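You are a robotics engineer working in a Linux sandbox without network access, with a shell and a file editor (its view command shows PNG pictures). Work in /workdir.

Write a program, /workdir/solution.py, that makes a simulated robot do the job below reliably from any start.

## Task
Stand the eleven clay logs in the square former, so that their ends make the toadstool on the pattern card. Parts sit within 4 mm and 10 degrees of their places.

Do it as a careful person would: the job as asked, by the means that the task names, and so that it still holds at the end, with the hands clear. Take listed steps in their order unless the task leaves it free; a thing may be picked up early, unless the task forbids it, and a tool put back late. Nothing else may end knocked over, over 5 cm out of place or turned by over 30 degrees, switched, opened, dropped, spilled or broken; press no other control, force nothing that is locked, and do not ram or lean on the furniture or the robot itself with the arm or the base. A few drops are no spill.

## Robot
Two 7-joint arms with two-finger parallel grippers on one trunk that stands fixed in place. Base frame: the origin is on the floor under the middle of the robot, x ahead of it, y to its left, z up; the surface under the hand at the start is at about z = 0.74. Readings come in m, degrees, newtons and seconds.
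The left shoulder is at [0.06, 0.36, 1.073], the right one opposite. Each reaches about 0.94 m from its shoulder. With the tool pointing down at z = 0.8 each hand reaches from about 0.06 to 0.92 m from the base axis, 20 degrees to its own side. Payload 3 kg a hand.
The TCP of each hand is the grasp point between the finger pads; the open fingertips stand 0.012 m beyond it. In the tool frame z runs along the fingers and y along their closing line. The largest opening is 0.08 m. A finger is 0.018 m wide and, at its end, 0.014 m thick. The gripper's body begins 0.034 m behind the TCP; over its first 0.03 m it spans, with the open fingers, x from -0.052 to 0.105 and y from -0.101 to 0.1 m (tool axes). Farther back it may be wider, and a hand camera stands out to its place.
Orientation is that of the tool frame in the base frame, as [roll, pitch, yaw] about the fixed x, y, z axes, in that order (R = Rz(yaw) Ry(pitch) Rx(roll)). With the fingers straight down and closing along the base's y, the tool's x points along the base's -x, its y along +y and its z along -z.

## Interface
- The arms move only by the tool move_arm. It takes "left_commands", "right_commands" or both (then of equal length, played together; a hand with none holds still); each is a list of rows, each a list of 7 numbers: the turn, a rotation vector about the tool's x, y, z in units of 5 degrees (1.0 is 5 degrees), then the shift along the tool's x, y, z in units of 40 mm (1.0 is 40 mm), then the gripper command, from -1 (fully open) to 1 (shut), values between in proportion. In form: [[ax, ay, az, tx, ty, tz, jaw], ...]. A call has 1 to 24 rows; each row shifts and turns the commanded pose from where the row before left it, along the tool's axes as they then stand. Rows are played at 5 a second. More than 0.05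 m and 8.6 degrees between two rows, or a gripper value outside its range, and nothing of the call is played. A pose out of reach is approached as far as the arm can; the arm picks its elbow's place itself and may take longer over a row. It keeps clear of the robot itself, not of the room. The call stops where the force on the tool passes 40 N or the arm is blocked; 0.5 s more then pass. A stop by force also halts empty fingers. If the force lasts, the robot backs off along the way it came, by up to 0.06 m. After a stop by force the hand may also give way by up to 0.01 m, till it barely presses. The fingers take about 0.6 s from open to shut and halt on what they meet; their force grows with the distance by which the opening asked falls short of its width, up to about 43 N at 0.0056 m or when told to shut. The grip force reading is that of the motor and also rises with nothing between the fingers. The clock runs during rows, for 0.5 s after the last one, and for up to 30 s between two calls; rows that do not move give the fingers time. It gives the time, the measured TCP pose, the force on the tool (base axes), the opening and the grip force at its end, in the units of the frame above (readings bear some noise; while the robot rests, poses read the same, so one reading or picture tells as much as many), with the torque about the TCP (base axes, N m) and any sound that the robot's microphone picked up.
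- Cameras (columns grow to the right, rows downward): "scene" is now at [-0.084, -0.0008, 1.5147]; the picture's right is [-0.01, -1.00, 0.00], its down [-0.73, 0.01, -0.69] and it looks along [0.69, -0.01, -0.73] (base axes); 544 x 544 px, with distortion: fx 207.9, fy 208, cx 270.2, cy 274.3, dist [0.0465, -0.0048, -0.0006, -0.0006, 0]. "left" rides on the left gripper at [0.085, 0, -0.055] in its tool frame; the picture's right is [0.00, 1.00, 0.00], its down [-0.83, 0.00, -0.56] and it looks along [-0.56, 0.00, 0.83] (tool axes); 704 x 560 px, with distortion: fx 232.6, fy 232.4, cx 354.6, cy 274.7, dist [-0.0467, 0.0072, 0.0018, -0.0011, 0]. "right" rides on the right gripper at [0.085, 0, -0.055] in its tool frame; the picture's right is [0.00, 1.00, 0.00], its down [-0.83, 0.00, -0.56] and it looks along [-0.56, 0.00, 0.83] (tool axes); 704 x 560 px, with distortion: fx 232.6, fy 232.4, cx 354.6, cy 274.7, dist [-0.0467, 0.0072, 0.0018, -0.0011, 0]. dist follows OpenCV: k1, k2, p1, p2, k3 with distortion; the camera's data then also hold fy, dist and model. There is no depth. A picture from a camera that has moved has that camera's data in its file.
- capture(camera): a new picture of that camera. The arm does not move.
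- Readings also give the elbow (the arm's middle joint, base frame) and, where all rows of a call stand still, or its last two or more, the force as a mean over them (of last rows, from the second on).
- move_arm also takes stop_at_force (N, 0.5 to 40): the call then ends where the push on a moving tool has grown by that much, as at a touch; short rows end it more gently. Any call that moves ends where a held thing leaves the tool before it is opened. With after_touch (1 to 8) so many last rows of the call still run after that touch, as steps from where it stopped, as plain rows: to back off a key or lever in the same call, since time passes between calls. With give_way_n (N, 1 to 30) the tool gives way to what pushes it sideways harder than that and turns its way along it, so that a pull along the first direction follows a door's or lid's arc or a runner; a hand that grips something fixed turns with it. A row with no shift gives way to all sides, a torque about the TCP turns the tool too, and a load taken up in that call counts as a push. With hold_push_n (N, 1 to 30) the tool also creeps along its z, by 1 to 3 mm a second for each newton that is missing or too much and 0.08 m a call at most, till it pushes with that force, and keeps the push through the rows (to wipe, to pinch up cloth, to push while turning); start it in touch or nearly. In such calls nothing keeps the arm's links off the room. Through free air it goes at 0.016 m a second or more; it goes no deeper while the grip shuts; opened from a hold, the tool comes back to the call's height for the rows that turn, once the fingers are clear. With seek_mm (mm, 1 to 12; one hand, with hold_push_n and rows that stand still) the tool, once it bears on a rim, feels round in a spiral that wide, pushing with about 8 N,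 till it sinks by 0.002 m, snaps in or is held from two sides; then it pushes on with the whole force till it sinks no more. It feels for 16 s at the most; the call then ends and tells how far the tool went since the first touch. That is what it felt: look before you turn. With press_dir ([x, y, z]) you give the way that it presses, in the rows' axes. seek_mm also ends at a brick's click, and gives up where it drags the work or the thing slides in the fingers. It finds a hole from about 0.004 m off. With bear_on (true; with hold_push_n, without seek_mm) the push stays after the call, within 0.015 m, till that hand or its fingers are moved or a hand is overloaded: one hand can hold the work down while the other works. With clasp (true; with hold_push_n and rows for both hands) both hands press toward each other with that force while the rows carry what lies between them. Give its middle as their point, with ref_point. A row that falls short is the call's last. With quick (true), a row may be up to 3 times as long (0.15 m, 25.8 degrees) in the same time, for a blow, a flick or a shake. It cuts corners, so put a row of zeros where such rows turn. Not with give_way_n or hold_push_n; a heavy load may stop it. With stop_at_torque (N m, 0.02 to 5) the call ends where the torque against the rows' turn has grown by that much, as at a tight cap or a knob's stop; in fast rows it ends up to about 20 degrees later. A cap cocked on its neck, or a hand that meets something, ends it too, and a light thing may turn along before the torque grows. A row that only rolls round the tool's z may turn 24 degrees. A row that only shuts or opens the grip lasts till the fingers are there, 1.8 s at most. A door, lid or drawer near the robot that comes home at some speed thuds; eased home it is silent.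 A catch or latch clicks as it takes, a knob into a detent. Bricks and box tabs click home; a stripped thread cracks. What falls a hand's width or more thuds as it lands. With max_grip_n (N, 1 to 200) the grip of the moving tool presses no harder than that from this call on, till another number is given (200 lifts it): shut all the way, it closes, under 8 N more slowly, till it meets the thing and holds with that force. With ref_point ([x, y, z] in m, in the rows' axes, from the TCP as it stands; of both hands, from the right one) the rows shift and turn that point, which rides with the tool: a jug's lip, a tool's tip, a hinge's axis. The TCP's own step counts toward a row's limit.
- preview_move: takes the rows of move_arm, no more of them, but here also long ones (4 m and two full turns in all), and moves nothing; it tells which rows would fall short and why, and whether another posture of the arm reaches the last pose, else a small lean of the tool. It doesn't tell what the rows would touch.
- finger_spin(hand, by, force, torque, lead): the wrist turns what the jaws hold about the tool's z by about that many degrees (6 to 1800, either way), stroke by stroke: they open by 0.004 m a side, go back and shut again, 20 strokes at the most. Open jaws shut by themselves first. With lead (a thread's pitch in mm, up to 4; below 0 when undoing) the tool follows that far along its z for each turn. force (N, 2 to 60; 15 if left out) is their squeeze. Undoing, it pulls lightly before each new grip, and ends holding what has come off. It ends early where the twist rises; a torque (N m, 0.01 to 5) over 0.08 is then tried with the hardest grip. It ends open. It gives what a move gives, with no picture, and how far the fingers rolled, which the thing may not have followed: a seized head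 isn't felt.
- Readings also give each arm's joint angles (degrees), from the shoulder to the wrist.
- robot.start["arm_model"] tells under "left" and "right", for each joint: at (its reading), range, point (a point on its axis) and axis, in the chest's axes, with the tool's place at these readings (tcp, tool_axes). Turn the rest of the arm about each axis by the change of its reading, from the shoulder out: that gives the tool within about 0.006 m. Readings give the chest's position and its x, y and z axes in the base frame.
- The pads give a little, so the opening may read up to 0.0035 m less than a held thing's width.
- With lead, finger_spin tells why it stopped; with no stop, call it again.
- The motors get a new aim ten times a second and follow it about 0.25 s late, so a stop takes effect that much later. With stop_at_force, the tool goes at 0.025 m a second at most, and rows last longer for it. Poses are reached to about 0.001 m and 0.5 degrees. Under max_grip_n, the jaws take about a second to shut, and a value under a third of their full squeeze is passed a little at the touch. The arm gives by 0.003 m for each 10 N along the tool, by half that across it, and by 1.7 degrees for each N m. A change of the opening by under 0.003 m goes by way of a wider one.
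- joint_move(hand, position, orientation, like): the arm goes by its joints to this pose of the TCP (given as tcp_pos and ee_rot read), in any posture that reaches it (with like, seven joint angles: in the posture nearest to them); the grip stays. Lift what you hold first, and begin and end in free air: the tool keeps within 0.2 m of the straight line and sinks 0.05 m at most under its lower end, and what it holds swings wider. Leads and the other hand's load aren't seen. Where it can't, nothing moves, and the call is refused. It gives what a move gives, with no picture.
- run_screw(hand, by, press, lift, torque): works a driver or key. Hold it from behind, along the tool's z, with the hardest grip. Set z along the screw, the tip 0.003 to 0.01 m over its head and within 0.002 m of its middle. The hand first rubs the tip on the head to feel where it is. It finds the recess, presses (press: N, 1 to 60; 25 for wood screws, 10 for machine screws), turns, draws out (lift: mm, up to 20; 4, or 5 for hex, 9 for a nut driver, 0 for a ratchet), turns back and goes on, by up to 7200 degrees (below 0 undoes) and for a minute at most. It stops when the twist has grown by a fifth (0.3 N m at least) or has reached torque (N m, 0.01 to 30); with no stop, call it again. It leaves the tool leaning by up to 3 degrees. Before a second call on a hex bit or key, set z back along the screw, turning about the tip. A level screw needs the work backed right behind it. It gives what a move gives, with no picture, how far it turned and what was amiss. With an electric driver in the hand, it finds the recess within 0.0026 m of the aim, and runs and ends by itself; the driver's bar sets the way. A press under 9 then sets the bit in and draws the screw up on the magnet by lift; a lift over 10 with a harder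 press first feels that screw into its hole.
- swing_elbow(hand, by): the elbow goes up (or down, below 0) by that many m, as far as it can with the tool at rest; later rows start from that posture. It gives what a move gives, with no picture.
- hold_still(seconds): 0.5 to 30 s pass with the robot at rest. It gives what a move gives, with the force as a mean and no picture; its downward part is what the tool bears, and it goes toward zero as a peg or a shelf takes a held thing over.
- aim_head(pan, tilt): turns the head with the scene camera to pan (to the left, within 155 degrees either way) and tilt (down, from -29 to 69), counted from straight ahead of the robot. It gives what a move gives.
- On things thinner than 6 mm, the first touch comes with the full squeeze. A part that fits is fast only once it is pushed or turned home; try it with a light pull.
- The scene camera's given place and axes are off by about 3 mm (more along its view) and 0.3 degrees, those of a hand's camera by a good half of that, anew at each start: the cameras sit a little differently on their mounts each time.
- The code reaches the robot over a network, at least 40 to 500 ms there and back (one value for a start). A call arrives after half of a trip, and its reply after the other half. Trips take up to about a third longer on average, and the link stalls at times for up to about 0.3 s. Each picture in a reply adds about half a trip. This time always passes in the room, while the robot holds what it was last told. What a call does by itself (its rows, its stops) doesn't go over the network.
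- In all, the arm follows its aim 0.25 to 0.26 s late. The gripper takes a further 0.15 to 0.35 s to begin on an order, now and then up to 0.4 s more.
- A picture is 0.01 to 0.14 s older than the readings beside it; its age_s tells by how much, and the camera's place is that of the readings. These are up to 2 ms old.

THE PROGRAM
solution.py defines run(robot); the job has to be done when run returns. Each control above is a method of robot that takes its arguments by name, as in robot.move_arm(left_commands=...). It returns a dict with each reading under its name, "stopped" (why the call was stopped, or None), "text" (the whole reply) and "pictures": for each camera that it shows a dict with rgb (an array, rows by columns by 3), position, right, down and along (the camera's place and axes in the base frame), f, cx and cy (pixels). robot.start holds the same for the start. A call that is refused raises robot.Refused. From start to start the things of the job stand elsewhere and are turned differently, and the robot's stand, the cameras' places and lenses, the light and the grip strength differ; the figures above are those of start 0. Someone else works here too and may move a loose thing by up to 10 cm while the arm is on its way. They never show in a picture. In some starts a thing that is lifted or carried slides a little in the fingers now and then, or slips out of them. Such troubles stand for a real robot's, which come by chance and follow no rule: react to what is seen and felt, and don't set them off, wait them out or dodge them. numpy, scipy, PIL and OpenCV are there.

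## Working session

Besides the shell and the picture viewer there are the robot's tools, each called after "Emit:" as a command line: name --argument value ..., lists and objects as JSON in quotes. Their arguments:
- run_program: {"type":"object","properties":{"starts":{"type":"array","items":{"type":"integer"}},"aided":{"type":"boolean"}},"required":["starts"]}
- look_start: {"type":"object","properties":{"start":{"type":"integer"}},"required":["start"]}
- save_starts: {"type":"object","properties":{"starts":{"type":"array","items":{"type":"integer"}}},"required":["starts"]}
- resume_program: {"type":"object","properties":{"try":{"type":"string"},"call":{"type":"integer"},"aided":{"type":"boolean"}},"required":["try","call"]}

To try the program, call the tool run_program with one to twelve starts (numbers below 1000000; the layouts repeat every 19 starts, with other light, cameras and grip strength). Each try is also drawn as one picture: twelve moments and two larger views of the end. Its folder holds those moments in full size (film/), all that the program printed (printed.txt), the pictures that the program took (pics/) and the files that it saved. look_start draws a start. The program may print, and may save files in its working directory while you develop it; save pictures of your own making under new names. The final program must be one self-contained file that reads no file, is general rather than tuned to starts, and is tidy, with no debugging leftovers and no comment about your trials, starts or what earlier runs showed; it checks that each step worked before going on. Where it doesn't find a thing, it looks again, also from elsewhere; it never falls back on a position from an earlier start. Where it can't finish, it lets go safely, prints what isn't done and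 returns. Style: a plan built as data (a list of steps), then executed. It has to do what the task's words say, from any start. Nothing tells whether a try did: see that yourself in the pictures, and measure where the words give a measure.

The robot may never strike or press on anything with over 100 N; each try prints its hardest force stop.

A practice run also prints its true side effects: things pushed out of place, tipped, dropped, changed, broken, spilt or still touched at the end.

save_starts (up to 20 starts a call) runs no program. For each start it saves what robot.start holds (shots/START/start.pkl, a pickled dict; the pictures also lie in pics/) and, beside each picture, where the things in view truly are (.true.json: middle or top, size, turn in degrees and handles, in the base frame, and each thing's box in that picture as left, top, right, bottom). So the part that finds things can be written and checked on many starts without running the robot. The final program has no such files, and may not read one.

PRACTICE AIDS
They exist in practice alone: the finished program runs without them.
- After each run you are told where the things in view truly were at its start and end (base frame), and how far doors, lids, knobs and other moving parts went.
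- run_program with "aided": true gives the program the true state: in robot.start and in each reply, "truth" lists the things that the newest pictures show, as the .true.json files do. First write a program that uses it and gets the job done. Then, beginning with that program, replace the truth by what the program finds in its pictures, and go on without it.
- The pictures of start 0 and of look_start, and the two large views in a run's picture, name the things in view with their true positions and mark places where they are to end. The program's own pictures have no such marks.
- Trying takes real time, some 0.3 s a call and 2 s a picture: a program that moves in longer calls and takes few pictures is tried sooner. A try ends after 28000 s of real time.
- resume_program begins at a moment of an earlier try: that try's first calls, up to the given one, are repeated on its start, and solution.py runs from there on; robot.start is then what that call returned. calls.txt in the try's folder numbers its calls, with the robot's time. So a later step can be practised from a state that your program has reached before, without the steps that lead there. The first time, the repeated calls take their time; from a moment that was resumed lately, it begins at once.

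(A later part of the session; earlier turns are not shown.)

```bash
cd /workdir; cat src/80_work.py
```

```text
# ---------------------------------------------------------------- handling the logs

SQUEEZE = 20
UPRIGHT = np.eye(4)


def alike(one, other):
    return one.arm is other.arm and not apart(one.tool, other.tool, 6 * MM, 10 * DEG)


class Job(Bench):
    def __init__(self, robot):
        super().__init__(robot)
        self.holds = {name: for_arms(upright_holds(shape), self.arms) for name, shape in SHAPES.items()}
        self.turning = cache(lambda name: Turning(SHAPES[name], self.arms))
        self.tried = {name: [] for name in SHAPES}
        self.entries, self.presses = Counter(), Counter()
        self.shift = None
        self.approved = False

    # Choosing

    def room_to_pick(self, name):
        return self.room(without=name if stands(self.logs[name]) else None)

    def costs(self, name, pose, room):
        """What each hold costs on the log at this pose. One that has been tried on it before costs more."""
        return cache(lambda hold: cost_at(hold, pose, room)[0] + 0.7 * sum(alike(hold, other) for other in self.tried[name]) ** 2)

    def picking(self, name):
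        return self.costs(name, self.logs[name].pose, self.room_to_pick(name))

    def placing(self, name):
        cost = self.costs(name, self.home(name, height=FLOOR + 8 * MM), Room(self.furniture, [self.former]))
        return lambda hold: cost(hold) + 15 * (not hold.firm)

    def route(self, name):
        """The cost of the best way for a standing log into the former, its hold there, and whether that can pick it too."""
        holds, picking, placing = [(hold.cost, hold) for hold in self.holds[name]], self.picking(name), self.placing(name)
        placed, hold = cheapest(holds, placing)
        relayed = RELAY_COST + cheapest(holds, picking)[0] + placed
        cost, direct = cheapest(holds, lambda hold: picking(hold) + placing(hold), relayed)
        return (cost, direct, True) if cost < relayed else (relayed, hold, False)

    def choose_facing(self):
        """The former is square, so the picture may face any of its sides: take the one that suits the arms."""
        start, options = self.former.pose, []
        for yaw in angles(360, 90):
            self.former.pose = start @ flat_pose(0, 0, 0, yaw)
            cost = sum(min(self.route(name)[0], 60) for name, log in self.logs.items() if stands(log))
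            options.append((cost - 3 * self.former.pose[0, 1], self.former.pose))
        self.former.pose, self.facing_chosen = cheapest(options)[1], True

    def free_spot(self, shift, start, room):
        """A free place on the table where the hold can put the log down and a following one can take it up."""
        def way(spot):
            step, rotation = np.linalg.norm(difference(start, spot @ shift.put), axis=1)
            return shift.hold.arm.strain(spot @ shift.put @ shift.hold.tool) + 5 * step + 0.2 * rotation

        def use(spot):
            onward = cheapest([(hold.cost, hold) for hold in shift.then], lambda hold: cost_at(hold, spot @ shift.rest, room)[0])
            return (onward[0] if shift.then else 0) + cost_at(shift.hold, spot @ shift.put, room)[0]

        places = itertools.product(np.arange(0.46, 0.73, 0.025), self.card.pose[1, 3] + np.arange(-0.18, 0.19, 0.03))
        spots = [flat_pose(*place, TABLE, yaw) for place in places
                 if np.linalg.norm(room.points[:, :2] - place, axis=1).min() > 0.06 for yaw in angles(360, 30)]
        return cheapest(((way(spot), spot) for spot in spots), use)[1]

    def entry(self, shape, gap):
        """The least offset from its place at which a log passes the logs in the former by this gap."""
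        skins = [apply(log.pose, log.shape.skin) for log in self.logs.values() if self.over_former(log)]
        points = np.vstack([np.zeros(3), *skins])
        offsets = [level(angle)[:2] * radius * MM for radius in range(17) for angle in angles(360, 15)]
        return min(offsets, key=lambda offset: 0.1 * np.linalg.norm(offset)
                   - min(shape.gaps(self.home(shape.name, offset), points).min(), gap))

    # Taking and letting go

    def pick(self, name, shift):
        hold, arm, log = shift.hold, shift.hold.arm, self.logs[name]
        tool, self.approved = log.pose @ hold.tool, False
        self.use(arm)
        arm.asked_opening = cost_at(hold, log.pose, self.room_to_pick(name))[1]
        hover = max(25 * MM, TABLE + LOG_TOPS + 8 * MM - tool[2, 3] + hand_depth(-tool[2, :3], arm.asked_opening))
        self.tried[name].append(hold)
        self.travel(arm, raised(tool, hover))
        self.review([arm.look()], closely=name)
        if self.lost:
            raise Trouble(f"the {next(iter(self.lost))} log is not as it was")
        log = self.logs[name]
        tool = log.pose @ hold.tool
        if self.room_to_pick(name).clearance(arm, tool, arm.asked_opening) < 0.5 * MM:
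            raise Trouble(f"the fingers have no room at the {name} log")
        if arm.move(raised(tool, hover - 13 * MM), tool, stop_at_force=5):
            arm.settle(tool, 1 * MM, stop_at_force=5)
        if apart(arm.pose, tool, 3 * MM, 3 * DEG):
            self.back_off(arm, name, f"the fingers met something at the {name} log")
        miss = difference(hold.tool, inverse(log.pose) @ arm.pose)[0] @ hold.tool[:3, :3]
        opening = arm.asked_opening
        arm.set_opening(0, max_grip_n=SQUEEZE)
        if not max(hold.width - 3.2 * MM if hold.firm else hold.width / 2, NOTHING) < arm.opening < hold.width + 2.5 * MM:
            arm.set_opening(opening)
            self.back_off(arm, name, f"the {name} log is not as wide in the fingers as it should be")
        del self.logs[name]
        self.held = Thing(log.shape, shifted(inverse(hold.tool), -miss * (1, 0, 1)), held=True)
        self.holder, self.shift = arm, shift

    def back_off(self, arm, name, why):
        arm.move(raised(arm.aim, 40 * MM))
        self.forget(name)
        raise Trouble(why)

    def let_go(self, resting):
        """Open the fingers a little, lift the hand off the log, and see how it stands."""
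        arm, name = self.holder, self.held.shape.name
        arm.set_opening(arm.opening + 7 * MM)
        self.logs[name], self.held = Thing(SHAPES[name], resting), None
        if self.shift.hold not in self.holds[name]:
            arm.move(raised(arm.aim, 50 * MM))
            return self.forget(name)
        arm.move(raised(arm.aim, 20 * MM), rest=0)
        arm.asked_opening = MAX_OPENING
        arm.move(raised(arm.aim, 15 * MM), rest=4)
        return self.review([arm.look()], closely=name)

    def put_down(self, spot):
        arm, put = self.holder, spot @ self.shift.put
        self.travel(arm, raised(put, LOG_TOPS) @ inverse(self.held.pose))
        self.check_held(arm.look())
        tool = put @ inverse(self.held.pose)
        if self.move(arm, raised(tool, 4 * MM), stop_at_force=4):
            self.move(arm, raised(tool, -3 * MM), step=1 * MM, stop_at_force=2)
        elif arm.pose[2, 3] > tool[2, 3] + 10 * MM:
            self.furniture = np.vstack([self.furniture, spot[:3, 3]])
            raise Trouble("something is in the way on the table")
        self.let_go(spot @ self.shift.rest)

    def put_aside(self):
        spot = self.free_spot(self.shift, self.holder.pose @ self.held.pose, self.room())
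        if spot is None:
            raise Trouble("there is no free place on the table")
        self.put_down(spot)

    def let_down(self):
        """The last resort: lower the log where the hand is, and let go when it touches."""
        arm = self.holder
        self.move(arm, raised(arm.aim, TABLE - arm.aim[2, 3]), stop_at_force=4)
        self.let_go(arm.pose @ self.held.pose)

    def move_on_table(self, name, then=()):
        """Take a log and put it down in a free place, a step nearer to standing. Tells whether there was a way."""
        log, picking, room = self.logs[name], self.picking(name), self.room(without=name)
        shifts = ([(hold.cost, Shift(hold, UPRIGHT, UPRIGHT, then)) for hold in self.holds[name]] if stands(log)
                  else [*self.turning(name).shifts(log.pose), *rough_shifts(log, self.arms)])
        for _ in range(12):
            shift = cheapest(shifts, lambda shift: picking(shift.hold))[1]
            if not shift:
                break
            hold, spot = shift.hold, self.free_spot(shift, log.pose, room)
            if spot is not None:
                take, put = log.pose @ hold.tool, spot @ shift.put @ hold.tool
                self.use(hold.arm)
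                if hold.arm.can_follow(free_way(hold.arm, hold.arm.aim, take, room) + free_way(hold.arm, take, put, room)):
                    self.pick(name, shift)
                    self.put_down(spot)
                    return True
            shifts = [(cost, other) for cost, other in shifts if not alike(other.hold, hold)]
        return False

    def make_room(self, names):
        """Move away the nearest log that crowds one of these."""
        points = np.vstack([apply(self.logs[name].pose, SHAPES[name].skin) for name in names])
        gaps = {name: log.shape.gaps(log.pose, points).min() for name, log in self.logs.items() if name not in names}
        if not any(self.move_on_table(name) for name in sorted(gaps, key=gaps.get) if gaps[name] < 35 * MM):
            raise Trouble(f"no grip reaches the {names[0]} log")

    # In the former

    def set_in(self):
        """Lower the held log past its neighbours' tops well clear of them, slide it inward, and lower it past the rim."""
        arm, shape, name = self.holder, self.held.shape, self.held.shape.name
        setbacks = min(self.entries[name], 2)
        self.entries[name] += 1
        entry = self.entry(shape, (5 + setbacks) * MM)
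        corners, wall = shape.outline + shape.home, INNER - (1.2 + 0.3 * setbacks) * MM
        off_walls = (wall - corners.max(0)).clip(max=0) - (wall + corners.min(0)).clip(max=0)

        def tool(offset, height):
            return self.home(name, offset, height) @ inverse(self.held.pose)

        def look():
            view = arm.look()
            straight = self.check_held(view)
            self.check_former([view])
            if self.held.score < FOUND or (not straight and setbacks < 2):
                raise Trouble(f"the {name} log has moved in the fingers")

        def lower(what, *poses, **options):
            if not self.move(arm, *poses, stop_at_force=3, **options):
                for other in [other for other, log in self.logs.items() if self.over_former(log)][-1:]:
                    self.forget(other)
                raise Trouble(f"the {name} log met {what}")

        self.travel(arm, tool(entry, LOG_TOPS + 8 * MM))
        look()
        lower("something above the rim", tool(entry, LOG_TOPS + 3 * MM), tool(entry, RIM + 4 * MM),
              tool(off_walls, RIM + 4 * MM), step=3 * MM, rest=3)
        look()
        lower("the rim", tool(off_walls, RIM + 3 * MM))
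        arm.settle(tool(off_walls, RIM + 3 * MM), 0.7 * MM, stop_at_force=3)
        lower("the rim", tool(off_walls, RIM - 4 * MM), step=1.2 * MM, rest=0)
        room = self.room()
        height = next((height for height in np.arange(FLOOR - 0.5 * MM, RIM - 8 * MM, 0.5 * MM)
                       if all(room.clearance(arm, tool((0, 0), height), arm.opening + gap) > 1 * MM for gap in (0, 7 * MM))),
                      RIM - 8 * MM)
        seat = tool((0, 0), height)
        self.move(arm, tool((0, 0), RIM - 8 * MM), seat, step=2 * MM, stop_at_force=3)
        if arm.pose[2, 3] > seat[2, 3] + 2.5 * MM:
            self.move(arm, seat, step=1.5 * MM, stop_at_force=8)
        self.let_go(self.home(name))
        if not self.near_home(name, 2.5 * MM, 6 * DEG) or self.logs[name].score < 0.75:
            self.forget(name)

    def press_home(self, name):
        """With shut fingertips on its top, press a log down to the floor and draw it towards its place."""
        self.presses[name] += 1
        self.approved = False
        pose, room = raised(self.logs[name].pose, GRIP_DEPTH), self.room()
        hold = cheapest(((hold.cost, replace(hold, width=0)) for hold in self.holds[name]),
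                        lambda hold: cost_at(hold, raised(pose, 10 * MM), room)[0])[1]
        if not hold:
            raise Trouble(f"no hand reaches the top of the {name} log")
        arm, tool, seat = hold.arm, pose @ hold.tool, raised(self.home(name), GRIP_DEPTH) @ hold.tool
        self.use(arm)
        arm.asked_opening = 0
        self.travel(arm, raised(tool, 12 * MM))
        arm.move(raised(tool, seat[2, 3] - tool[2, 3] - 2 * MM), step=1.5 * MM, stop_at_force=10)
        arm.move(shifted(arm.aim, (seat - tool)[:3, 3] * (1, 1, 0)), step=1 * MM, stop_at_force=12)
        arm.move(raised(arm.aim, 20 * MM))
        self.forget(name)

    # The steps of the plan

    def clear_former(self):
        strays = sorted(self.strays(), key=lambda name: -middle_of(self.logs[name])[2])
        if self.near_home(strays[0], RIM - FLOOR - 4 * MM, 12 * DEG) and self.presses[strays[0]] < 2:
            self.press_home(strays[0])
        elif not any(self.move_on_table(name) for name in strays):
            self.make_room(strays)

    def advance(self, name):
        """Put the log into the former if one hold can do it, or else make the next move on the way there."""
        _, hold, direct = self.route(name) if stands(self.logs[name]) else (0, None, False)
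        if direct:
            self.pick(name, Shift(hold, UPRIGHT, UPRIGHT, [hold]))
            self.set_in()
        elif stands(self.logs[name]) and not hold:
            raise Trouble(f"no hand reaches the place of the {name} log")
        elif not self.move_on_table(name, [hold] if hold else []):
            self.make_room([name])

    def inspect(self):
        """Measure the whole picture from several sides, and press home a log that is out by much."""
        self.look_at(self.former.pose[:2, 3])
        if self.lost or self.strays():
            return
        worst = max(SHAPES, key=lambda name: np.linalg.norm(difference(self.home(name), self.logs[name].pose)[0]))
        if not self.near_home(worst, 3.4 * MM, math.inf) and self.presses[worst] < 2:
            return self.press_home(worst)
        off = [name for name in SHAPES if not self.near_home(name, 4 * MM, 10 * DEG)]
        if off:
            raise Trouble("out of place: " + ", ".join(off))
        self.approved = True

    def withdraw(self):
        for arm in [self.busy] if self.busy else self.arms:
            self.open_unless_holding(arm)
            self.park(arm)
        self.busy = None


# ---------------------------------------------------------------- the plan

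# From the middle outward, so that each log has an open side to come in from.
ORDER = ["brown", "large red", "cream", "small red", "medium red", "small blue", "large blue",
         "dark green", "light green", "yellow", "curved blue"]


@dataclass(frozen=True)
class Step:
    aim: str
    done: Callable
    act: Callable
    tries: int


def make_plan(job):
    return [
        Step("have no log in the fingers", lambda: not job.held, job.put_aside, 4),
        Step("find the card and the former", lambda: job.former is not None, job.survey, 4),
        Step("know where every log is", lambda: not job.lost, job.find_lost, 3),
        Step("choose the side that the picture faces", lambda: job.facing_chosen, job.choose_facing, 1),
        Step("have no stray log in the former", lambda: not job.strays(), job.clear_former, 4),
        *(Step(f"stand the {name} log in its place", partial(job.in_cell, name), partial(job.advance, name), 9) for name in ORDER),
        Step("check the finished picture", lambda: job.approved, job.inspect, 2),
        Step("take the hands clear", lambda: job.busy is None, job.withdraw, 3),
    ]


def execute(plan, refused, most_acts=150):
    """Work on the first step that is not done, so that what gets undone is done again, till a step has failed too often."""
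    failures = Counter()
    for _ in range(most_acts):
        step = next((step for step in plan if not step.done()), None)
        if step is None or failures[step] == step.tries:
            break
        try:
            step.act()
        except (Trouble, refused) as trouble:
            failures[step] += 1
            print(f"Trying to {step.aim}: {trouble}.")
        if step.done():
            failures[step] = 0


def run(robot):
    job = Job(robot)
    plan = make_plan(job)
    execute(plan, robot.Refused)
    for step in (plan[0], replace(plan[0], act=job.let_down), plan[-1]):
        execute([step], robot.Refused)
    undone = [step.aim for step in plan if not step.done()]
    print("Not done: " + "; ".join(undone) + "." if undone else "The toadstool stands in the former.")
```

```bash
cd /workdir; cat src/50_arm.py src/70_job.py
```

```text
# ---------------------------------------------------------------- the arms

WRIST_BACK, WRIST_ASIDE, WRIST_RADIUS, FOREARM_KINK = 0.207, 0.088, 0.065, 12 * DEG
ELBOW_UP = [0, 10, 0, 120, 0, 50, 0]


def tool_pose(position, heading=0.0, pitch=0.0):
    """Fingers down. At heading 0 the camera is on the robot's side and looks ahead; pitch swings the fingers ahead."""
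    return pose_of(turn(UP * heading) @ np.diag([-1.0, 1.0, -1.0]) @ turn((0, -pitch, 0)), position)


class Arm:
    def __init__(self, robot, hand):
        self.robot, self.hand, self.side = robot, hand, 1 if hand == "left" else -1
        model = robot.start["arm_model"][hand]
        self.shoulder, elbow, wrist = np.array(model["point"])[[0, 3, 4]] + robot.start["chest position"]
        self.upper, self.fore = np.linalg.norm(elbow - self.shoulder), np.linalg.norm(wrist - elbow)
        self.bend_range, self.roll_range = np.radians(model["range"][5:])
        self.read(robot.start)
        self.aim, self.asked_opening = self.pose, MAX_OPENING
        self.mount = Mount(inverse(self.pose) @ camera_pose(robot.start["pictures"][hand]))

    def read(self, reply):
        def value(name):
            return reply[f"{self.hand}_{name}"]
        self.pose = pose_of(Rotation.from_euler("xyz", value("ee_rot"), degrees=True).as_matrix(), value("tcp_pos"))
        self.opening, self.stopped = value("grip_width"), reply["stopped"]
        self.twist = np.abs(value("joint angles")[:5:2]).max() * DEG

    def wrist(self, pose):
        """Where the wrist's joint is when the tool has this pose."""
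        towards = (self.shoulder - pose[:3, 3]) @ pose[:3, :3] * (1, 1, 0)
        return apply(pose, unit(towards) * WRIST_ASIDE - UP * WRIST_BACK)

    def strain(self, pose):
        """How awkward the pose is for this arm: 0 if easy, infinite if out of reach."""
        x, y, z = (pose[:3, 3] - self.shoulder) @ pose[:3, :3] - (0, 0, WRIST_BACK)
        aside = math.hypot(x, y) - WRIST_ASIDE
        span, longest = math.hypot(aside, z), self.upper + self.fore
        roll = abs(wrap(-self.side * math.atan2(y, -x) - self.roll_range.mean())) - np.ptp(self.roll_range) / 2
        across = -self.side * pose[1, 3]
        if not 0.25 < span < longest - 5 * MM or roll > 8 * DEG or across > 0.25:
            return math.inf
        fold = math.acos((self.fore ** 2 + span ** 2 - self.upper ** 2) / (2 * self.fore * span))
        if math.atan2(aside, z) - fold - FOREARM_KINK < self.bend_range[0] + 6 * DEG:
            return math.inf
        return max(span - longest + 0.035, 0) / 0.015 + max(roll + 20 * DEG, 0) / (12 * DEG) + max(across, 0) / 0.15

    def heading(self, pose):
        """The hand's heading, counted so that turning from one to another never passes the wrist's stop."""
        x, y, _ = pose[:3, 3] - WRIST_BACK * pose[:3, 2] - self.shoulder
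        middle = math.atan2(y, x) + self.side * self.roll_range.mean()
        return middle + wrap(math.atan2(-pose[0, 1], pose[1, 1]) - middle)

    def course(self, start, poses, step, sweep=8 * DEG):
        """Poses one row apart, along straight lines from the start through the given ones."""
        course = [start]
        for end in poses:
            start = course[-1]
            swing = self.heading(end) - self.heading(start)
            swing = wrap(swing) if abs(wrap(swing)) < 15 * DEG else swing
            shift, tip = difference(start, pose_of(turn(-UP * swing) @ end[:3, :3], end[:3, 3]))
            count = math.ceil(max(np.linalg.norm(shift) / step, (abs(swing) + np.linalg.norm(tip)) / sweep) - 1e-6)
            course += [pose_of(turn(UP * swing * share) @ turn(tip * share) @ start[:3, :3], start[:3, 3] + shift * share)
                       for share in np.arange(1, count + 1) / max(count, 1)]
        return course

    def rows(self, course):
        jaw = np.clip(1 - 2 * self.asked_opening / MAX_OPENING, -1, 1)
        steps = (difference(np.eye(4), inverse(a) @ b) for a, b in zip(course, course[1:]))
        return [[float(value) for value in (*(rotation / (5 * DEG)), *(shift / (40 * MM)), jaw)] for shift, rotation in steps]

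    def play(self, course, **options):
        rows = self.rows(course)
        for first in range(0, len(rows), 24):
            self.read(self.robot.move_arm(**{f"{self.hand}_commands": rows[first:first + 24]}, **options))
            if self.stopped:
                break

    def can_follow(self, poses):
        rows = self.rows(self.course(self.aim, poses, math.inf, 50 * DEG))[:24]
        try:
            return "fall short" not in self.robot.preview_move(**{f"{self.hand}_commands": rows})["text"]
        except self.robot.Refused:
            return True

    def move(self, *poses, step=40 * MM, rest=1, **options):
        """Go through the poses, then rest for so many rows. Tells whether the last pose was reached."""
        goal = poses[-1]
        self.play(self.course(self.aim, poses, step) + [goal] * rest, **options)
        if not self.stopped and apart(self.pose, goal, 6 * MM, 3 * DEG):
            self.play([goal] * 6)
        reached = not self.stopped and not apart(self.pose, goal, 6 * MM, 3 * DEG)
        # A part of what is left over is the joints' lag, which the next move takes up; the rest is drift.
        drift = 1 if not reached else 0.5 if "stop_at_force" in options else 0.25
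        self.aim = nudged(goal, drift * np.concatenate(difference(goal, self.pose)))
        return reached

    def settle(self, pose, within, **options):
        """Take up the little by which the joints fall short of the pose."""
        return all(self.move(pose, **options) for _ in range(2) if apart(self.pose, pose, within, 0.8 * DEG))

    def untwist(self):
        """Bring the elbow back on top with the tool where it is, so that the rolling joints are far from their stops."""
        orientation = Rotation.from_matrix(self.aim[:3, :3]).as_euler("xyz", degrees=True)
        with suppress(self.robot.Refused):
            self.read(self.robot.joint_move(hand=self.hand, position=self.aim[:3, 3].tolist(),
                                            orientation=orientation.tolist(), like=ELBOW_UP))
            self.aim = self.pose

    def set_opening(self, opening, **options):
        self.asked_opening = min(opening, MAX_OPENING)
        self.play([self.aim] * 2, **options)

    def look(self):
        picture = self.robot.capture(camera=self.hand)["pictures"][self.hand]
        return View(picture, self.pose, self.mount, self.opening)


# ---------------------------------------------------------------- what is known, and how it is found out

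FOUND, SURE = 0.45, 0.65  # the share of a thing's edges that the pictures bear out
NOTHING = 1 * MM  # an opening of shut fingers with nothing between them

# Where the right hand looks from (x, y, z, heading, pitch); the left hand mirrors it. Each round looks from elsewhere.
LOOKOUTS = [
    [(0.52, -0.33, 1.0, 0, 0), (0.58, -0.19, 0.94, -40, -15), (0.64, -0.10, 0.93, 60, -20), (0.56, -0.08, 0.96, 5, 10)],
    [(0.46, -0.25, 0.97, -30, -20), (0.44, -0.08, 0.96, 30, -20), (0.62, -0.02, 0.96, -20, -10), (0.64, -0.24, 0.97, 15, -15)],
]
PARKED = (0.57, -0.55, 1.02, 0, 0)


class Trouble(Exception):
    """A step did not work, and is to be planned again from what is known now."""


def lookout(arm, x, y, z, heading, pitch):
    return tool_pose((x, -arm.side * y, z), -arm.side * heading * DEG, pitch * DEG)


class Bench:
    """The things on the table, as far as the hands' cameras have shown them."""

    def __init__(self, robot):
        self.arms = [Arm(robot, hand) for hand in HANDS]
        self.rounds = itertools.cycle(LOOKOUTS)
        self.card = self.furniture = self.former = self.busy = self.holder = self.held = None
        self.logs, self.lost = {}, {}
        self.facing_chosen = False

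    def home(self, name, offset=(0, 0), height=FLOOR):
        return self.former.pose @ flat_pose(*(SHAPES[name].home + offset), height, 0)

    def over_former(self, log):
        return np.abs(apply(inverse(self.former.pose), middle_of(log))[:2]).max() < OUTER

    def packed(self, log):
        return stands(log) and self.over_former(log)

    def near_home(self, name, shift, rotation):
        return name in self.logs and not apart(self.home(name), self.logs[name].pose, shift, rotation)

    def in_cell(self, name):
        return self.near_home(name, 6 * MM, 15 * DEG) and self.logs[name].pose[2, 3] < TABLE + FLOOR + 2.5 * MM

    def strays(self):
        return [name for name, log in self.logs.items() if self.over_former(log) and not self.in_cell(name)]

    def things(self):
        return [thing for thing in (self.former, self.held, *self.logs.values()) if thing]

    def room(self, without=None):
        return Room(self.furniture, [self.former] + [log for name, log in self.logs.items() if name != without])

    def before_card(self, points):
        behind, aside = np.moveaxis((points - self.card.pose[:2, 3]) @ self.card.pose[:2, :2], -1, 0)
        return behind < np.where(np.abs(aside) < CARD_WIDTH / 2, 0, 0.1)

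    def forget(self, name):
        if name in self.logs:
            self.lost[name] = self.logs.pop(name)

    # Moving the hands

    def move(self, arm, *poses, **options):
        reached = arm.move(*poses, **options)
        if "left the tool" in str(arm.stopped):
            arm.set_opening(arm.asked_opening)
        if self.held and self.holder.opening < NOTHING:
            log, self.held = self.held, None
            self.lost[log.shape.name] = Thing(log.shape, self.holder.pose @ log.pose)
            raise Trouble(f"the {log.shape.name} log slipped out of the fingers")
        return reached

    def load(self, arm):
        return self.held if arm is self.holder else None

    def open_unless_holding(self, arm):
        if not self.load(arm):
            arm.asked_opening = MAX_OPENING

    def go_to(self, arm, goal):
        way = free_way(arm, arm.aim, goal, self.room(), self.load(arm)) if self.former else [goal]
        return self.move(arm, *way, rest=3)

    def park(self, arm):
        goal = lookout(arm, *PARKED)
        self.go_to(arm, goal)
        if apart(arm.pose, goal, 50 * MM, math.inf):
            raise Trouble(f"the {arm.hand} hand did not get out of the way")
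        if arm.twist > 30 * DEG:
            arm.untwist()

    def use(self, arm):
        """Only one arm is over the table at a time."""
        for other in self.arms:
            if other is not arm and self.busy in (other, None):
                self.park(other)
        self.busy = arm
        if arm.twist > 100 * DEG and not self.held:
            self.park(arm)

    def travel(self, arm, goal):
        self.use(arm)
        arrived = self.go_to(arm, goal)
        if not arrived and not arm.stopped:
            self.park(arm)
            arrived = self.go_to(arm, goal)
        if not arrived:
            raise Trouble(f"the {arm.hand} hand did not arrive")

    # Looking

    def look_from(self, arm, pose):
        self.use(arm)
        self.open_unless_holding(arm)
        self.go_to(arm, pose)
        return arm.look()

    def look_around(self):
        arms, places = sorted(self.arms, key=lambda arm: arm is not self.busy), next(self.rounds)
        return [self.look_from(arm, lookout(arm, *place)) for arm in arms for place in places]

    def look_at(self, spot):
        """Close views of a spot on the table from several sides; what is known there is measured again."""
        point, room = np.r_[spot[:2], TABLE + 25 * MM], self.room()
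        options = [(arm, viewpoints(arm, point, room)) for arm in self.arms]
        arm, poses = max(options, key=lambda pair: np.std([pose[:2, 3] for pose in pair[1]] or [0], axis=0).sum()
                         + 0.01 * (pair[0] is self.busy) + 0.05 * pair[0].side * spot[1])
        views = [self.look_from(arm, pose) for pose in poses]
        self.review(views)
        return views

    def survey(self):
        views = self.look_around()
        evidence = Evidence(views, WORKSPACE, 4 * MM)
        card_match, card_poses = evidence.search(card_probes(), angles(13, 2, -12))[0]
        if card_match < 0.6:
            raise Trouble("the pattern card is not to be seen")
        self.card = Thing(CARD, card_poses[0])
        block_match, block_poses = evidence.search(block_probes(), angles(180, 10))[0]
        block, former = Thing(BLOCK, block_poses[0]), self.search_former(views, WORKSPACE)
        fit([self.card, block], views, (), (12, 8, 5, 3))
        fit([former], views, (), (5, 3, 1.5), calibrate=True)
        if former.score < 0.35:
            raise Trouble("the former is not to be seen")
        self.former, self.furniture = former, furniture(self.card, block if block_match > 0.45 else None)
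        for names in (["yellow", "brown", "cream", "dark green", "light green"], list(SHAPES)):
            self.logs = find_standing(names, views, [former], self.before_card)
            fit(self.things(), views, (), (6, 4, 2.5, 1.5), calibrate=True)
        for name, shape in SHAPES.items():
            if self.logs.setdefault(name, Thing(shape, former.pose)).score < SURE:
                self.forget(name)

    def search_former(self, views, area, facing=0.0):
        places = Evidence(views, area, 4 * MM).search(former_probes(), facing + angles(45, 6, -45), 3, self.before_card)
        return best_former([poses[0] for _, poses in places], views, [self.held] if self.held else [], (14, 8, 5, 3))

    def check_former(self, views):
        """Measure the former again, and look for it if it is gone; the logs in it go along."""
        before = self.former.pose
        found = best_former([before], views, self.things(), (7, 4, 2.5))
        if found.score < FOUND:
            around = before[:2, 3] + np.array([(-0.2, -0.2), (0.2, 0.2)])
            found = max(found, self.search_former(views, around, yaw_of(before)), key=lambda thing: thing.score)
        left_the_spot = found.score < 0.35
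        if left_the_spot:
            found = self.search_former(self.look_around(), WORKSPACE, yaw_of(before))
            if found.score < 0.35:
                raise Trouble("the former is not to be seen")
        inside = [log for log in (*self.logs.values(), *self.lost.values()) if self.over_former(log)]
        for log in inside:
            log.pose = found.pose @ inverse(before) @ log.pose
        self.former = found
        if left_the_spot or apart(before, found.pose, 6 * MM, 6 * DEG):
            self.facing_chosen &= bool(inside)
            raise Trouble("the former has been moved")

    def measure(self, log, views, closely):
        """The log as the views show it, about where it was; closely, or when in doubt, with other guesses too."""
        others = self.things() + [other for other in self.lost.values() if self.packed(other)]
        if self.packed(log):
            steps = [*stacked(square(2.2 * MM), 0), *(UP * rise * MM for rise in (0, 4, 8, 13, 22) if len(views) > 1)]
            method, guesses = best_packed, [shifted(self.home(log.shape.name), step) for step in steps]
        elif abs(log.shape.lowest(log.pose) - TABLE) < 0.01 * MM:
            method, guesses = best_fit, [log.pose @ flat_pose(0, 0, 0, yaw) for yaw in angles(360, 30, 30) if stands(log)]
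        else:
            method, guesses = partial(best_fit, doubt=LOOSE), []
        found = method(log.shape, [log.pose], views, others)
        if guesses and (closely or found.score < SURE):
            other = method(log.shape, guesses, views, others)
            found = other if other.score > found.score + 0.03 else found
        return found

    def review(self, views, closely=None):
        """Measure again what the views show well, and forget the logs that are not where they were.

        One view cannot tell for sure which way round a log stands that has been moved.
        """
        def shown(thing):
            near = [view for view in views if np.linalg.norm(view.eye - thing.pose[:3, 3]) < 0.3]
            return sum(share_seen(view, thing, self.things()) for view in near) > 0.3

        if shown(self.former):
            self.check_former(views)
        for name, log in list(self.logs.items()):
            if name == closely or shown(log) and (len(views) > 1 or not self.over_former(log)):
                found = self.measure(log, views, name == closely)
                if found.score < FOUND or (len(views) == 1 and apart(log.pose, found.pose, 6 * MM, 10 * DEG)):
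                    self.forget(name)
                else:
                    self.logs[name] = found

    def identify(self, colour, spot, views):
        """Tells whether a lost log of this colour is at the spot, in whatever way it has come to lie."""
        lost = [log for log in self.lost.values() if log.shape.colour == colour and len(views) > 1]
        fits = [self.measure(log, views, True) for log in lost
                if self.packed(log) and np.linalg.norm(log.pose[:2, 3] - spot[:2]) < FLANGE]
        if lost and all(log.score < SURE for log in fits):
            hull = Hull(colour, spot, views, self.things())
            fits += [fit_anyhow(log.shape, log.pose, hull, views, self.things()) for log in lost if hull.strength > 0.15]
        for log in sorted(fits, key=lambda log: -log.score):
            if log.score > FOUND and all(other.shape.gaps(other.pose, middle_of(log)[None]) > 0 for other in self.logs.values()):
                self.logs[log.shape.name] = log
                del self.lost[log.shape.name]
                if log.shape.flip is not None and stands(log) and not self.over_former(log):
                    self.tell_ends(log)
                return True
        return False

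    def tell_ends(self, log):
        """Which end is up, where both are almost alike, shows only in close views from straight above."""
        def score(pose):
            trials = [log.moved(pose) for _ in views]
            for trial, view in zip(trials, views):
                fit([trial], [view], self.things(), (7, 4, 2.5, 1.5, 1.5), SCALED)
            return sum(trial.score for trial in trials)

        options = [(arm, overheads(arm, log.pose[:3, 3] + UP * 0.125, self.room())) for arm in self.arms]
        arm, poses = max(options, key=lambda pair: (len(pair[1]), pair[0] is self.busy))
        views = [self.look_from(arm, pose) for pose in poses]
        log.pose = max(log.pose, log.shape.other_way_up(log.pose), key=score)

    def patches(self, colour, views, last):
        """Spots where the views show the colour and no known log explains it, the likeliest first."""
        def allowed(points):
            unexplained = [np.linalg.norm(points - middle_of(log)[:2], axis=-1) > 20 * MM
                           for log in self.logs.values() if log.shape.colour == colour]
            return np.all([self.before_card(points), np.abs(points[..., 1] - self.card.pose[1, 3]) < 0.47, *unexplained], axis=0)

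        evidence, spots = Evidence(views, WORKSPACE, 4 * MM), []
        places = [(match, poses[0][:2, 3]) for height in (8 * MM, 24 * MM)
                  for match, poses in evidence.search(patch_probes(colour, height), [0], 5, allowed) if match > 0.25]
        for _, spot in sorted(places, key=lambda place: 2 * np.linalg.norm(place[1] - last) - place[0]):
            if all(np.linalg.norm(spot - other) > 30 * MM for other in spots):
                spots.append(spot)
        return spots[:3]

    def find_lost(self):
        """Look for a lost log where it was last, then around there, then all over the table."""
        name, log = next(iter(self.lost.items()))
        colour, last = log.shape.colour, self.former.pose[:2, 3] if self.over_former(log) else middle_of(log)[:2]
        views = self.look_at(last)
        if self.identify(colour, last, views):
            return
        for look in (lambda: views, self.look_around):
            if any(self.identify(colour, spot, self.look_at(spot)) for spot in self.patches(colour, look(), last)):
                return
        raise Trouble(f"the {name} log is not to be seen")

    def check_held(self, view):
        """Measure the log in the fingers, where it may have slid or swung. Tells whether it has not swung."""
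        def best(swings, doubt):
            pads = pose_of(position=UP * PAD_END)
            trials = [self.held.moved(shifted(pads @ pose_of(turn((0, swing, 0))) @ inverse(pads) @ self.held.pose,
                                              -view.tool[2, :3] * slide * MM)) for swing in swings for slide in (0, 2, 4, 6)]
            for trial in trials:
                fit([trial], [view], self.things(), (4, 2.5, 1.5), doubt)
            return max(trials, key=lambda trial: trial.score)

        straight, swung = best([0], IN_FINGERS), best([-3 * DEG, 3 * DEG], SWUNG)
        found = swung if swung.score > straight.score + 0.05 else straight
        self.held = found if found.score > FOUND else self.held.moved(self.held.pose)
        return lean_of(inverse(straight.pose) @ found.pose) < 2 * DEG
```

```bash
cd /workdir; cat dev/e25.py dev/drop.sh dev/t_drop.py dev/t_log.py dev/build.sh; ls runs runs/031* ; tail -30 runs/031/*91*/printed.txt 2>/dev/null
```

```text
import sys; sys.path.insert(0,'/workdir/dev')
from replay import *
import types
run,name=sys.argv[1:3]; d,L=load(run); spot=np.array(eval(sys.argv[3]))
job=Job(types.SimpleNamespace(start=pickle.load(open('/workdir/shots/%d/start.pkl'%(int(run.split('start')[1])%19),'rb'))))
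room=[e for e in L if e[0]=='room'][-1]; job.card=Thing(CARD,room[1]); job.furniture=room[2]
v=mk(d,[e for e in L if e[0]=='look'][-1]); job.former=v.former; job.logs=v.logs
print(job.card.pose[:3,3])
job.lost={name:Thing(SHAPES[name],flat_pose(0.5,0,TABLE,0))}; job.logs.pop(name,None)
print(job.identify(SHAPES[name].colour,spot,[mk(d,e) for e in [e for e in L if e[0]=='look' and e[11]=='look_at'][-4:]]))
log=job.logs[name]; print(log.pose,apply(log.pose,log.shape.corners).max(0))
S=list(job.turning(name).shifts(log.pose)); pk=job.picking(name)
print(len(S),sum(pk(s.hold)<math.inf for c,s in S))
print([(round(float(c+pk(s.hold)),1),round(yaw_of(log.pose@s.hold.tool)/DEG),round(s.hold.width*1e3)) for c,s in rough_shifts(log,job.arms) if pk(s.hold)<math.inf])
#!/bin/bash
# usage: drop.sh PLACE_ONLY N_DROPS SHARES [SKIP]
cd /workdir; cat dev/t_log.py dev/t_drop.py > /tmp/t.py
echo "PLACE_ONLY,N_DROPS,SHARES,SKIP=$1,$2,$3,${4:-0}" >> /tmp/t.py
[ "$1" -lt 11 ] && echo "Job.inspect=lambda job: setattr(job,'approved',True)" >> /tmp/t.py
dev/build.sh /tmp/t.py

# ------------- deliberate drops (development only)
import random
DROPS={}
_travel=Job.travel
def _drop_travel(job,arm,goal):
    if job.held and sys._getframe(1).f_code.co_name in ('set_in','g') and job.held.shape.name in DROPS:
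        name=job.held.shape.name; share,tilt=DROPS.pop(name)
        a=raised(arm.aim,CARRY-arm.aim[2,3]); b=raised(goal,CARRY-goal[2,3])
        p=shifted(a,(b-a)[:3,3]*share); q=nudged(p,np.r_[0,0,0,level(random.uniform(0,7))*tilt*DEG])
        arm.move(a,q); arm.set_opening(arm.opening+0.02); arm.asked_opening=0; arm.move(arm.aim,rest=4); arm.set_opening(0)
        print('! dropped',name,share,tilt)
    return _travel(job,arm,goal)
Job.travel=_drop_travel
_run2=run
def run(robot):
    seed=int(abs(robot.start['right_tcp_pos'][0])*1e4); random.seed(seed)
    for n in random.sample(ORDER[SKIP:PLACE_ONLY],min(N_DROPS,PLACE_ONLY-SKIP)) if isinstance(N_DROPS,int) else N_DROPS: DROPS[n]=(random.choice(SHARES),random.choice([8,15,20]))
    del ORDER[PLACE_ONLY:]
    _run2(robot)

# ------------- development logging
import pickle, time, traceback, sys
LOG=[]; STATE={}; LINES=[]; _print=print
def print(*a):
    LINES.append(' '.join(map(str,a)))
    if a and str(a[0]).startswith(('Trying','!','Not done','The toad')): LINES[-1]='#%d '%STATE['spy'].n+LINES[-1]; _print(LINES[-1].replace('Trying to ','').replace('stand the ','').replace(' log in its place',''))
def _true(t):
    if 'former' in t['name']: return flat_pose(*t['centre'][:2],TABLE,t['yaw']*DEG)
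    s=SHAPES[t['name'][:-9]]; mid=(s.outline.max(0)+s.outline.min(0))/2
    return flat_pose(*t['centre'][:2],t['centre'][2]-0.02,t['yaw']*DEG)@flat_pose(-mid[0],-mid[1],0,0)
def _d(a,b,per=360):
    s,r=difference(a,b); s=s@a[:3,:3]; r=r@a[:3,:3]; r[2]=wrap(r[2],per*DEG)
    return '(%.1f %.1f %.1f|%.1f %.1f %.1f)'%(*(s*1e3),*(r/DEG))
class Spy:
    def __init__(s,robot): s.r=robot; s.start=robot.start; s.Refused=robot.Refused; s.n=0; s.truth={}
    def move_arm(s,**k):
        s.n+=1; r=s.r.move_arm(**k); h='left' if 'left_commands' in k else 'right'
        LOG.append(('move',s.n,h,r[h+'_tcp_pos'],r[h+'_ee_rot'],r[h+'_grip_width'],r[h+'_wrist_force'],r[h+'_torque'],r['stopped'],r['time'],r[h+'_joint angles']))
        snd=[l for l in r['text'].split('\n') if 'sound' in l or 'thud' in l]
        if r['stopped'] or snd: print('   #%d'%s.n,'STOP',str(r['stopped']).replace('the force on the tool changed by as much as was asked; the commanded pose now lies on the row\'s line, as far along as the tool got','touch'),r[h+'_tcp_pos'],r[h+'_wrist_force'],snd)
        return r
    def capture(s,**k):
        s.n+=1; r=s.r.capture(**k); s.truth={t['name'].replace(' clay log',''):t for t in r.get('truth',[])}; return r
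    def joint_move(s,**k):
        s.n+=1; r=s.r.joint_move(**k); h=k['hand']; print('   #%d joint_move'%s.n,h,[e[10] for e in LOG if e[0]=='move' and e[2]==h][-1],r[h+'_joint angles'],r[h+'_tcp_pos'],r['stopped']); return r
    def preview_move(s,**k):
        s.n+=1; r=s.r.preview_move(**k); print('   #%d preview'%s.n,len(list(k.values())[0]),r['text'][:400]); return r
def _wrap(cls,name,after=None,before=None):
    f=getattr(cls,name)
    def g(self,*a,**k):
        if before: before(self,*a,**k)
        r=f(self,*a,**k)
        if after: after(self,r,*a,**k)
        return r
    setattr(cls,name,g)
def _cmp(name,pose,per=360):
    t=STATE['spy'].truth.get(name)
    if not t: return ''
    if t['tilt']>8: return 'centre %s tilt %d vs %.0f'%(np.round((apply(pose,SHAPES[name].middle)-t['centre'])*1e3,1),t['tilt'],lean_of(pose)/DEG)
    return _d(_true(t),pose,per)+(' tilt%d'%t['tilt'] if t['tilt'] else '')
def _look(arm,view):
    job=STATE['job']; spy=STATE['spy']
    LOG.append(('look',spy.n,arm.hand,arm.pose,arm.opening,arm.mount.pose,arm.mount.stated,spy.truth,job.former and job.former.pose,job.held and (job.held.shape.name,job.held.pose),{n:l.pose for n,l in job.logs.items()},next(f.f_code.co_name for k in range(2,6) for f in [sys._getframe(k)] if f.f_code.co_name not in ('look_from','<listcomp>'))))
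N=lambda:'#%d'%STATE['spy'].n
_wrap(Arm,'look',_look)
_wrap(Job,'__init__',lambda job,r,*a: STATE.update(job=job))
_wrap(Job,'survey',lambda job,r,*a,**k: (LOG.append(('room',job.card.pose,job.furniture)),print(N(),'survey',[np.round(a.mount.pose[:3,3]*1e3,1).tolist() for a in job.arms],round(job.former.score,2),{n:round(float(l.score),2) for n,l in job.logs.items() if l.score<0.7},list(job.lost))))
def _pick0(job,name,shift):
    h=shift.hold; T=job.logs[name].pose@h.tool
    print(N(),'pick',name,h.arm.hand,'firm' if h.firm else 'rough','cost %.1f pitch %.0f roll %.0f'%(h.cost,math.asin(T[2,0])/DEG,math.asin(T[2,1])/DEG),'w %.1f'%(h.width*1e3),'closing',np.round(h.tool[:3,1],2),'put lean %.0f'%(lean_of(shift.put)/DEG),'put pitch %.0f'%(math.asin((shift.put@h.tool)[2,0])/DEG))
_wrap(Job,'pick',before=_pick0,after=lambda job,r,name,shift: print('   width %.1f'%(shift.hold.arm.opening*1e3),_d(inverse(shift.hold.tool),job.held.pose)))
_wrap(Job,'measure',lambda job,r,log,views,closely: (closely or r.score<0.6 or len(views)>1 and job.over_former(r)) and print('  ',N(),'measure',log.shape.name,len(views),'%.2f'%r.score,'err',_cmp(log.shape.name,r.pose),('at '+_d(job.home(log.shape.name),r.pose)) if job.over_former(r) else ''))
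_wrap(Job,'forget',before=lambda job,name: print('  ',N(),'forget',name,sys._getframe(2).f_code.co_name))
def _id0(job,*a): STATE['lost']=set(job.lost); STATE['t']=time.process_time()
_wrap(Job,'identify',lambda job,r,colour,spot,views: print(N(),'identify',colour,np.round(spot,3),len(views),r,'%.0fs'%(time.process_time()-STATE['t']),*['%s %.2f %s'%(n,job.logs[n].score,_cmp(n,job.logs[n].pose)) for n in STATE['lost']-set(job.lost)]),_id0)
_wrap(Job,'tell_ends',lambda job,r,log: print('! ends',log.shape.name,'lean %.0f'%(lean_of(log.pose)/DEG),'true tilt',STATE['spy'].truth.get(log.shape.name,{}).get('tilt')))
_wrap(Job,'press_home',before=lambda job,name: print('! press',name,_d(job.home(name),job.logs[name].pose)))
def _held0(job,view,*a): STATE['h0']=job.held.pose
_wrap(Job,'check_held',lambda job,r,view,*a: print('  ',N(),'held %.2f'%job.held.score,'' if r else 'SWUNG','change',_d(STATE['h0'],job.held.pose),'err',_cmp(job.held.shape.name,view.tool@job.held.pose),'at',_d(job.home(job.held.shape.name),view.tool@job.held.pose)),_held0)
_wrap(Job,'check_former',lambda job,r,views: print('      former %.2f'%job.former.score,_cmp('square cane former',job.former.pose,90)))
def _after_set(job,r):
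    T=STATE['spy'].truth
    print('      true:',*['%s %s%s'%(n[:7],_d(job.home(n),_true(T[n])).replace('.0','').replace(' 0 0','').replace('|0 0',''),'T%d'%T[n]['tilt'] if T[n]['tilt'] else '') for n,l in {**job.logs,**job.lost}.items() if job.over_former(l) and n in T])
_wrap(Job,'set_in',_after_set)
_run=run
def run(robot):
    spy=STATE['spy']=Spy(robot)
    try: _run(spy)
    except Exception: traceback.print_exc(file=sys.stdout)
    finally:
        pickle.dump(LOG,open('log.pkl','wb')); open('log.txt','w').write('\n'.join(LINES)+'\n')
#!/bin/bash
cd /workdir; cat src/*.py > dev/lib.py
if [ -n "$1" ]; then cat dev/lib.py $1 > solution.py; else cp dev/lib.py solution.py; fi
runs:
002_start0
003_start3
004_start0
005_start0
006_start3
007_start0
007_start20
007_start21
007_start22
007_start23
007_start24
007_start25
007_start26
007_start27
007_start28
008_start29
008_start30
008_start31
008_start32
008_start33
008_start34
008_start35
008_start36
008_start37
009_start15
010_start12
011_start12
012_start38
012_start39
012_start40
012_start41
012_start42
012_start43
013_start44
013_start45
013_start46
013_start47
013_start48
013_start49
013_start50
013_start51
013_start52
013_start53
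013_start54
013_start55
014_start44
014_start45
014_start46
014_start48
014_start49
014_start50
015_start47
016_start47
017_start53
018_start15
018_start44
019_start15
019_start44
019_start46
019_start48
020_start12
020_start17
021_start12
022_start56
022_start57
022_start58
022_start59
023_start56
023_start60
023_start61
023_start62
024_start63
024_start64
024_start65
024_start66
024_start67
024_start68
025_start69
025_start70
025_start71
025_start72
025_start73
025_start74
026_start75
026_start76
026_start77
026_start78
027_start61
027_start79
027_start80
027_start81
028_start101
028_start102
028_start103
028_start104
028_start105
028_start106
029_start104
029_start106
030_start82
030_start83
030_start84
030_start85
030_start86
030_start87
031_start88
031_start89
031_start90
031_start91

runs/031_start88:
calls.txt
film
film.png
log.pkl
log.txt
pics
printed.txt
solution.py

runs/031_start89:
calls.txt
film
film.png
log.pkl
log.txt
pics
printed.txt
solution.py

runs/031_start90:
calls.txt
film
film.png
log.pkl
log.txt
pics
printed.txt
solution.py

runs/031_start91:
calls.txt
film
film.png
log.pkl
log.txt
pics
printed.txt
solution.py
```

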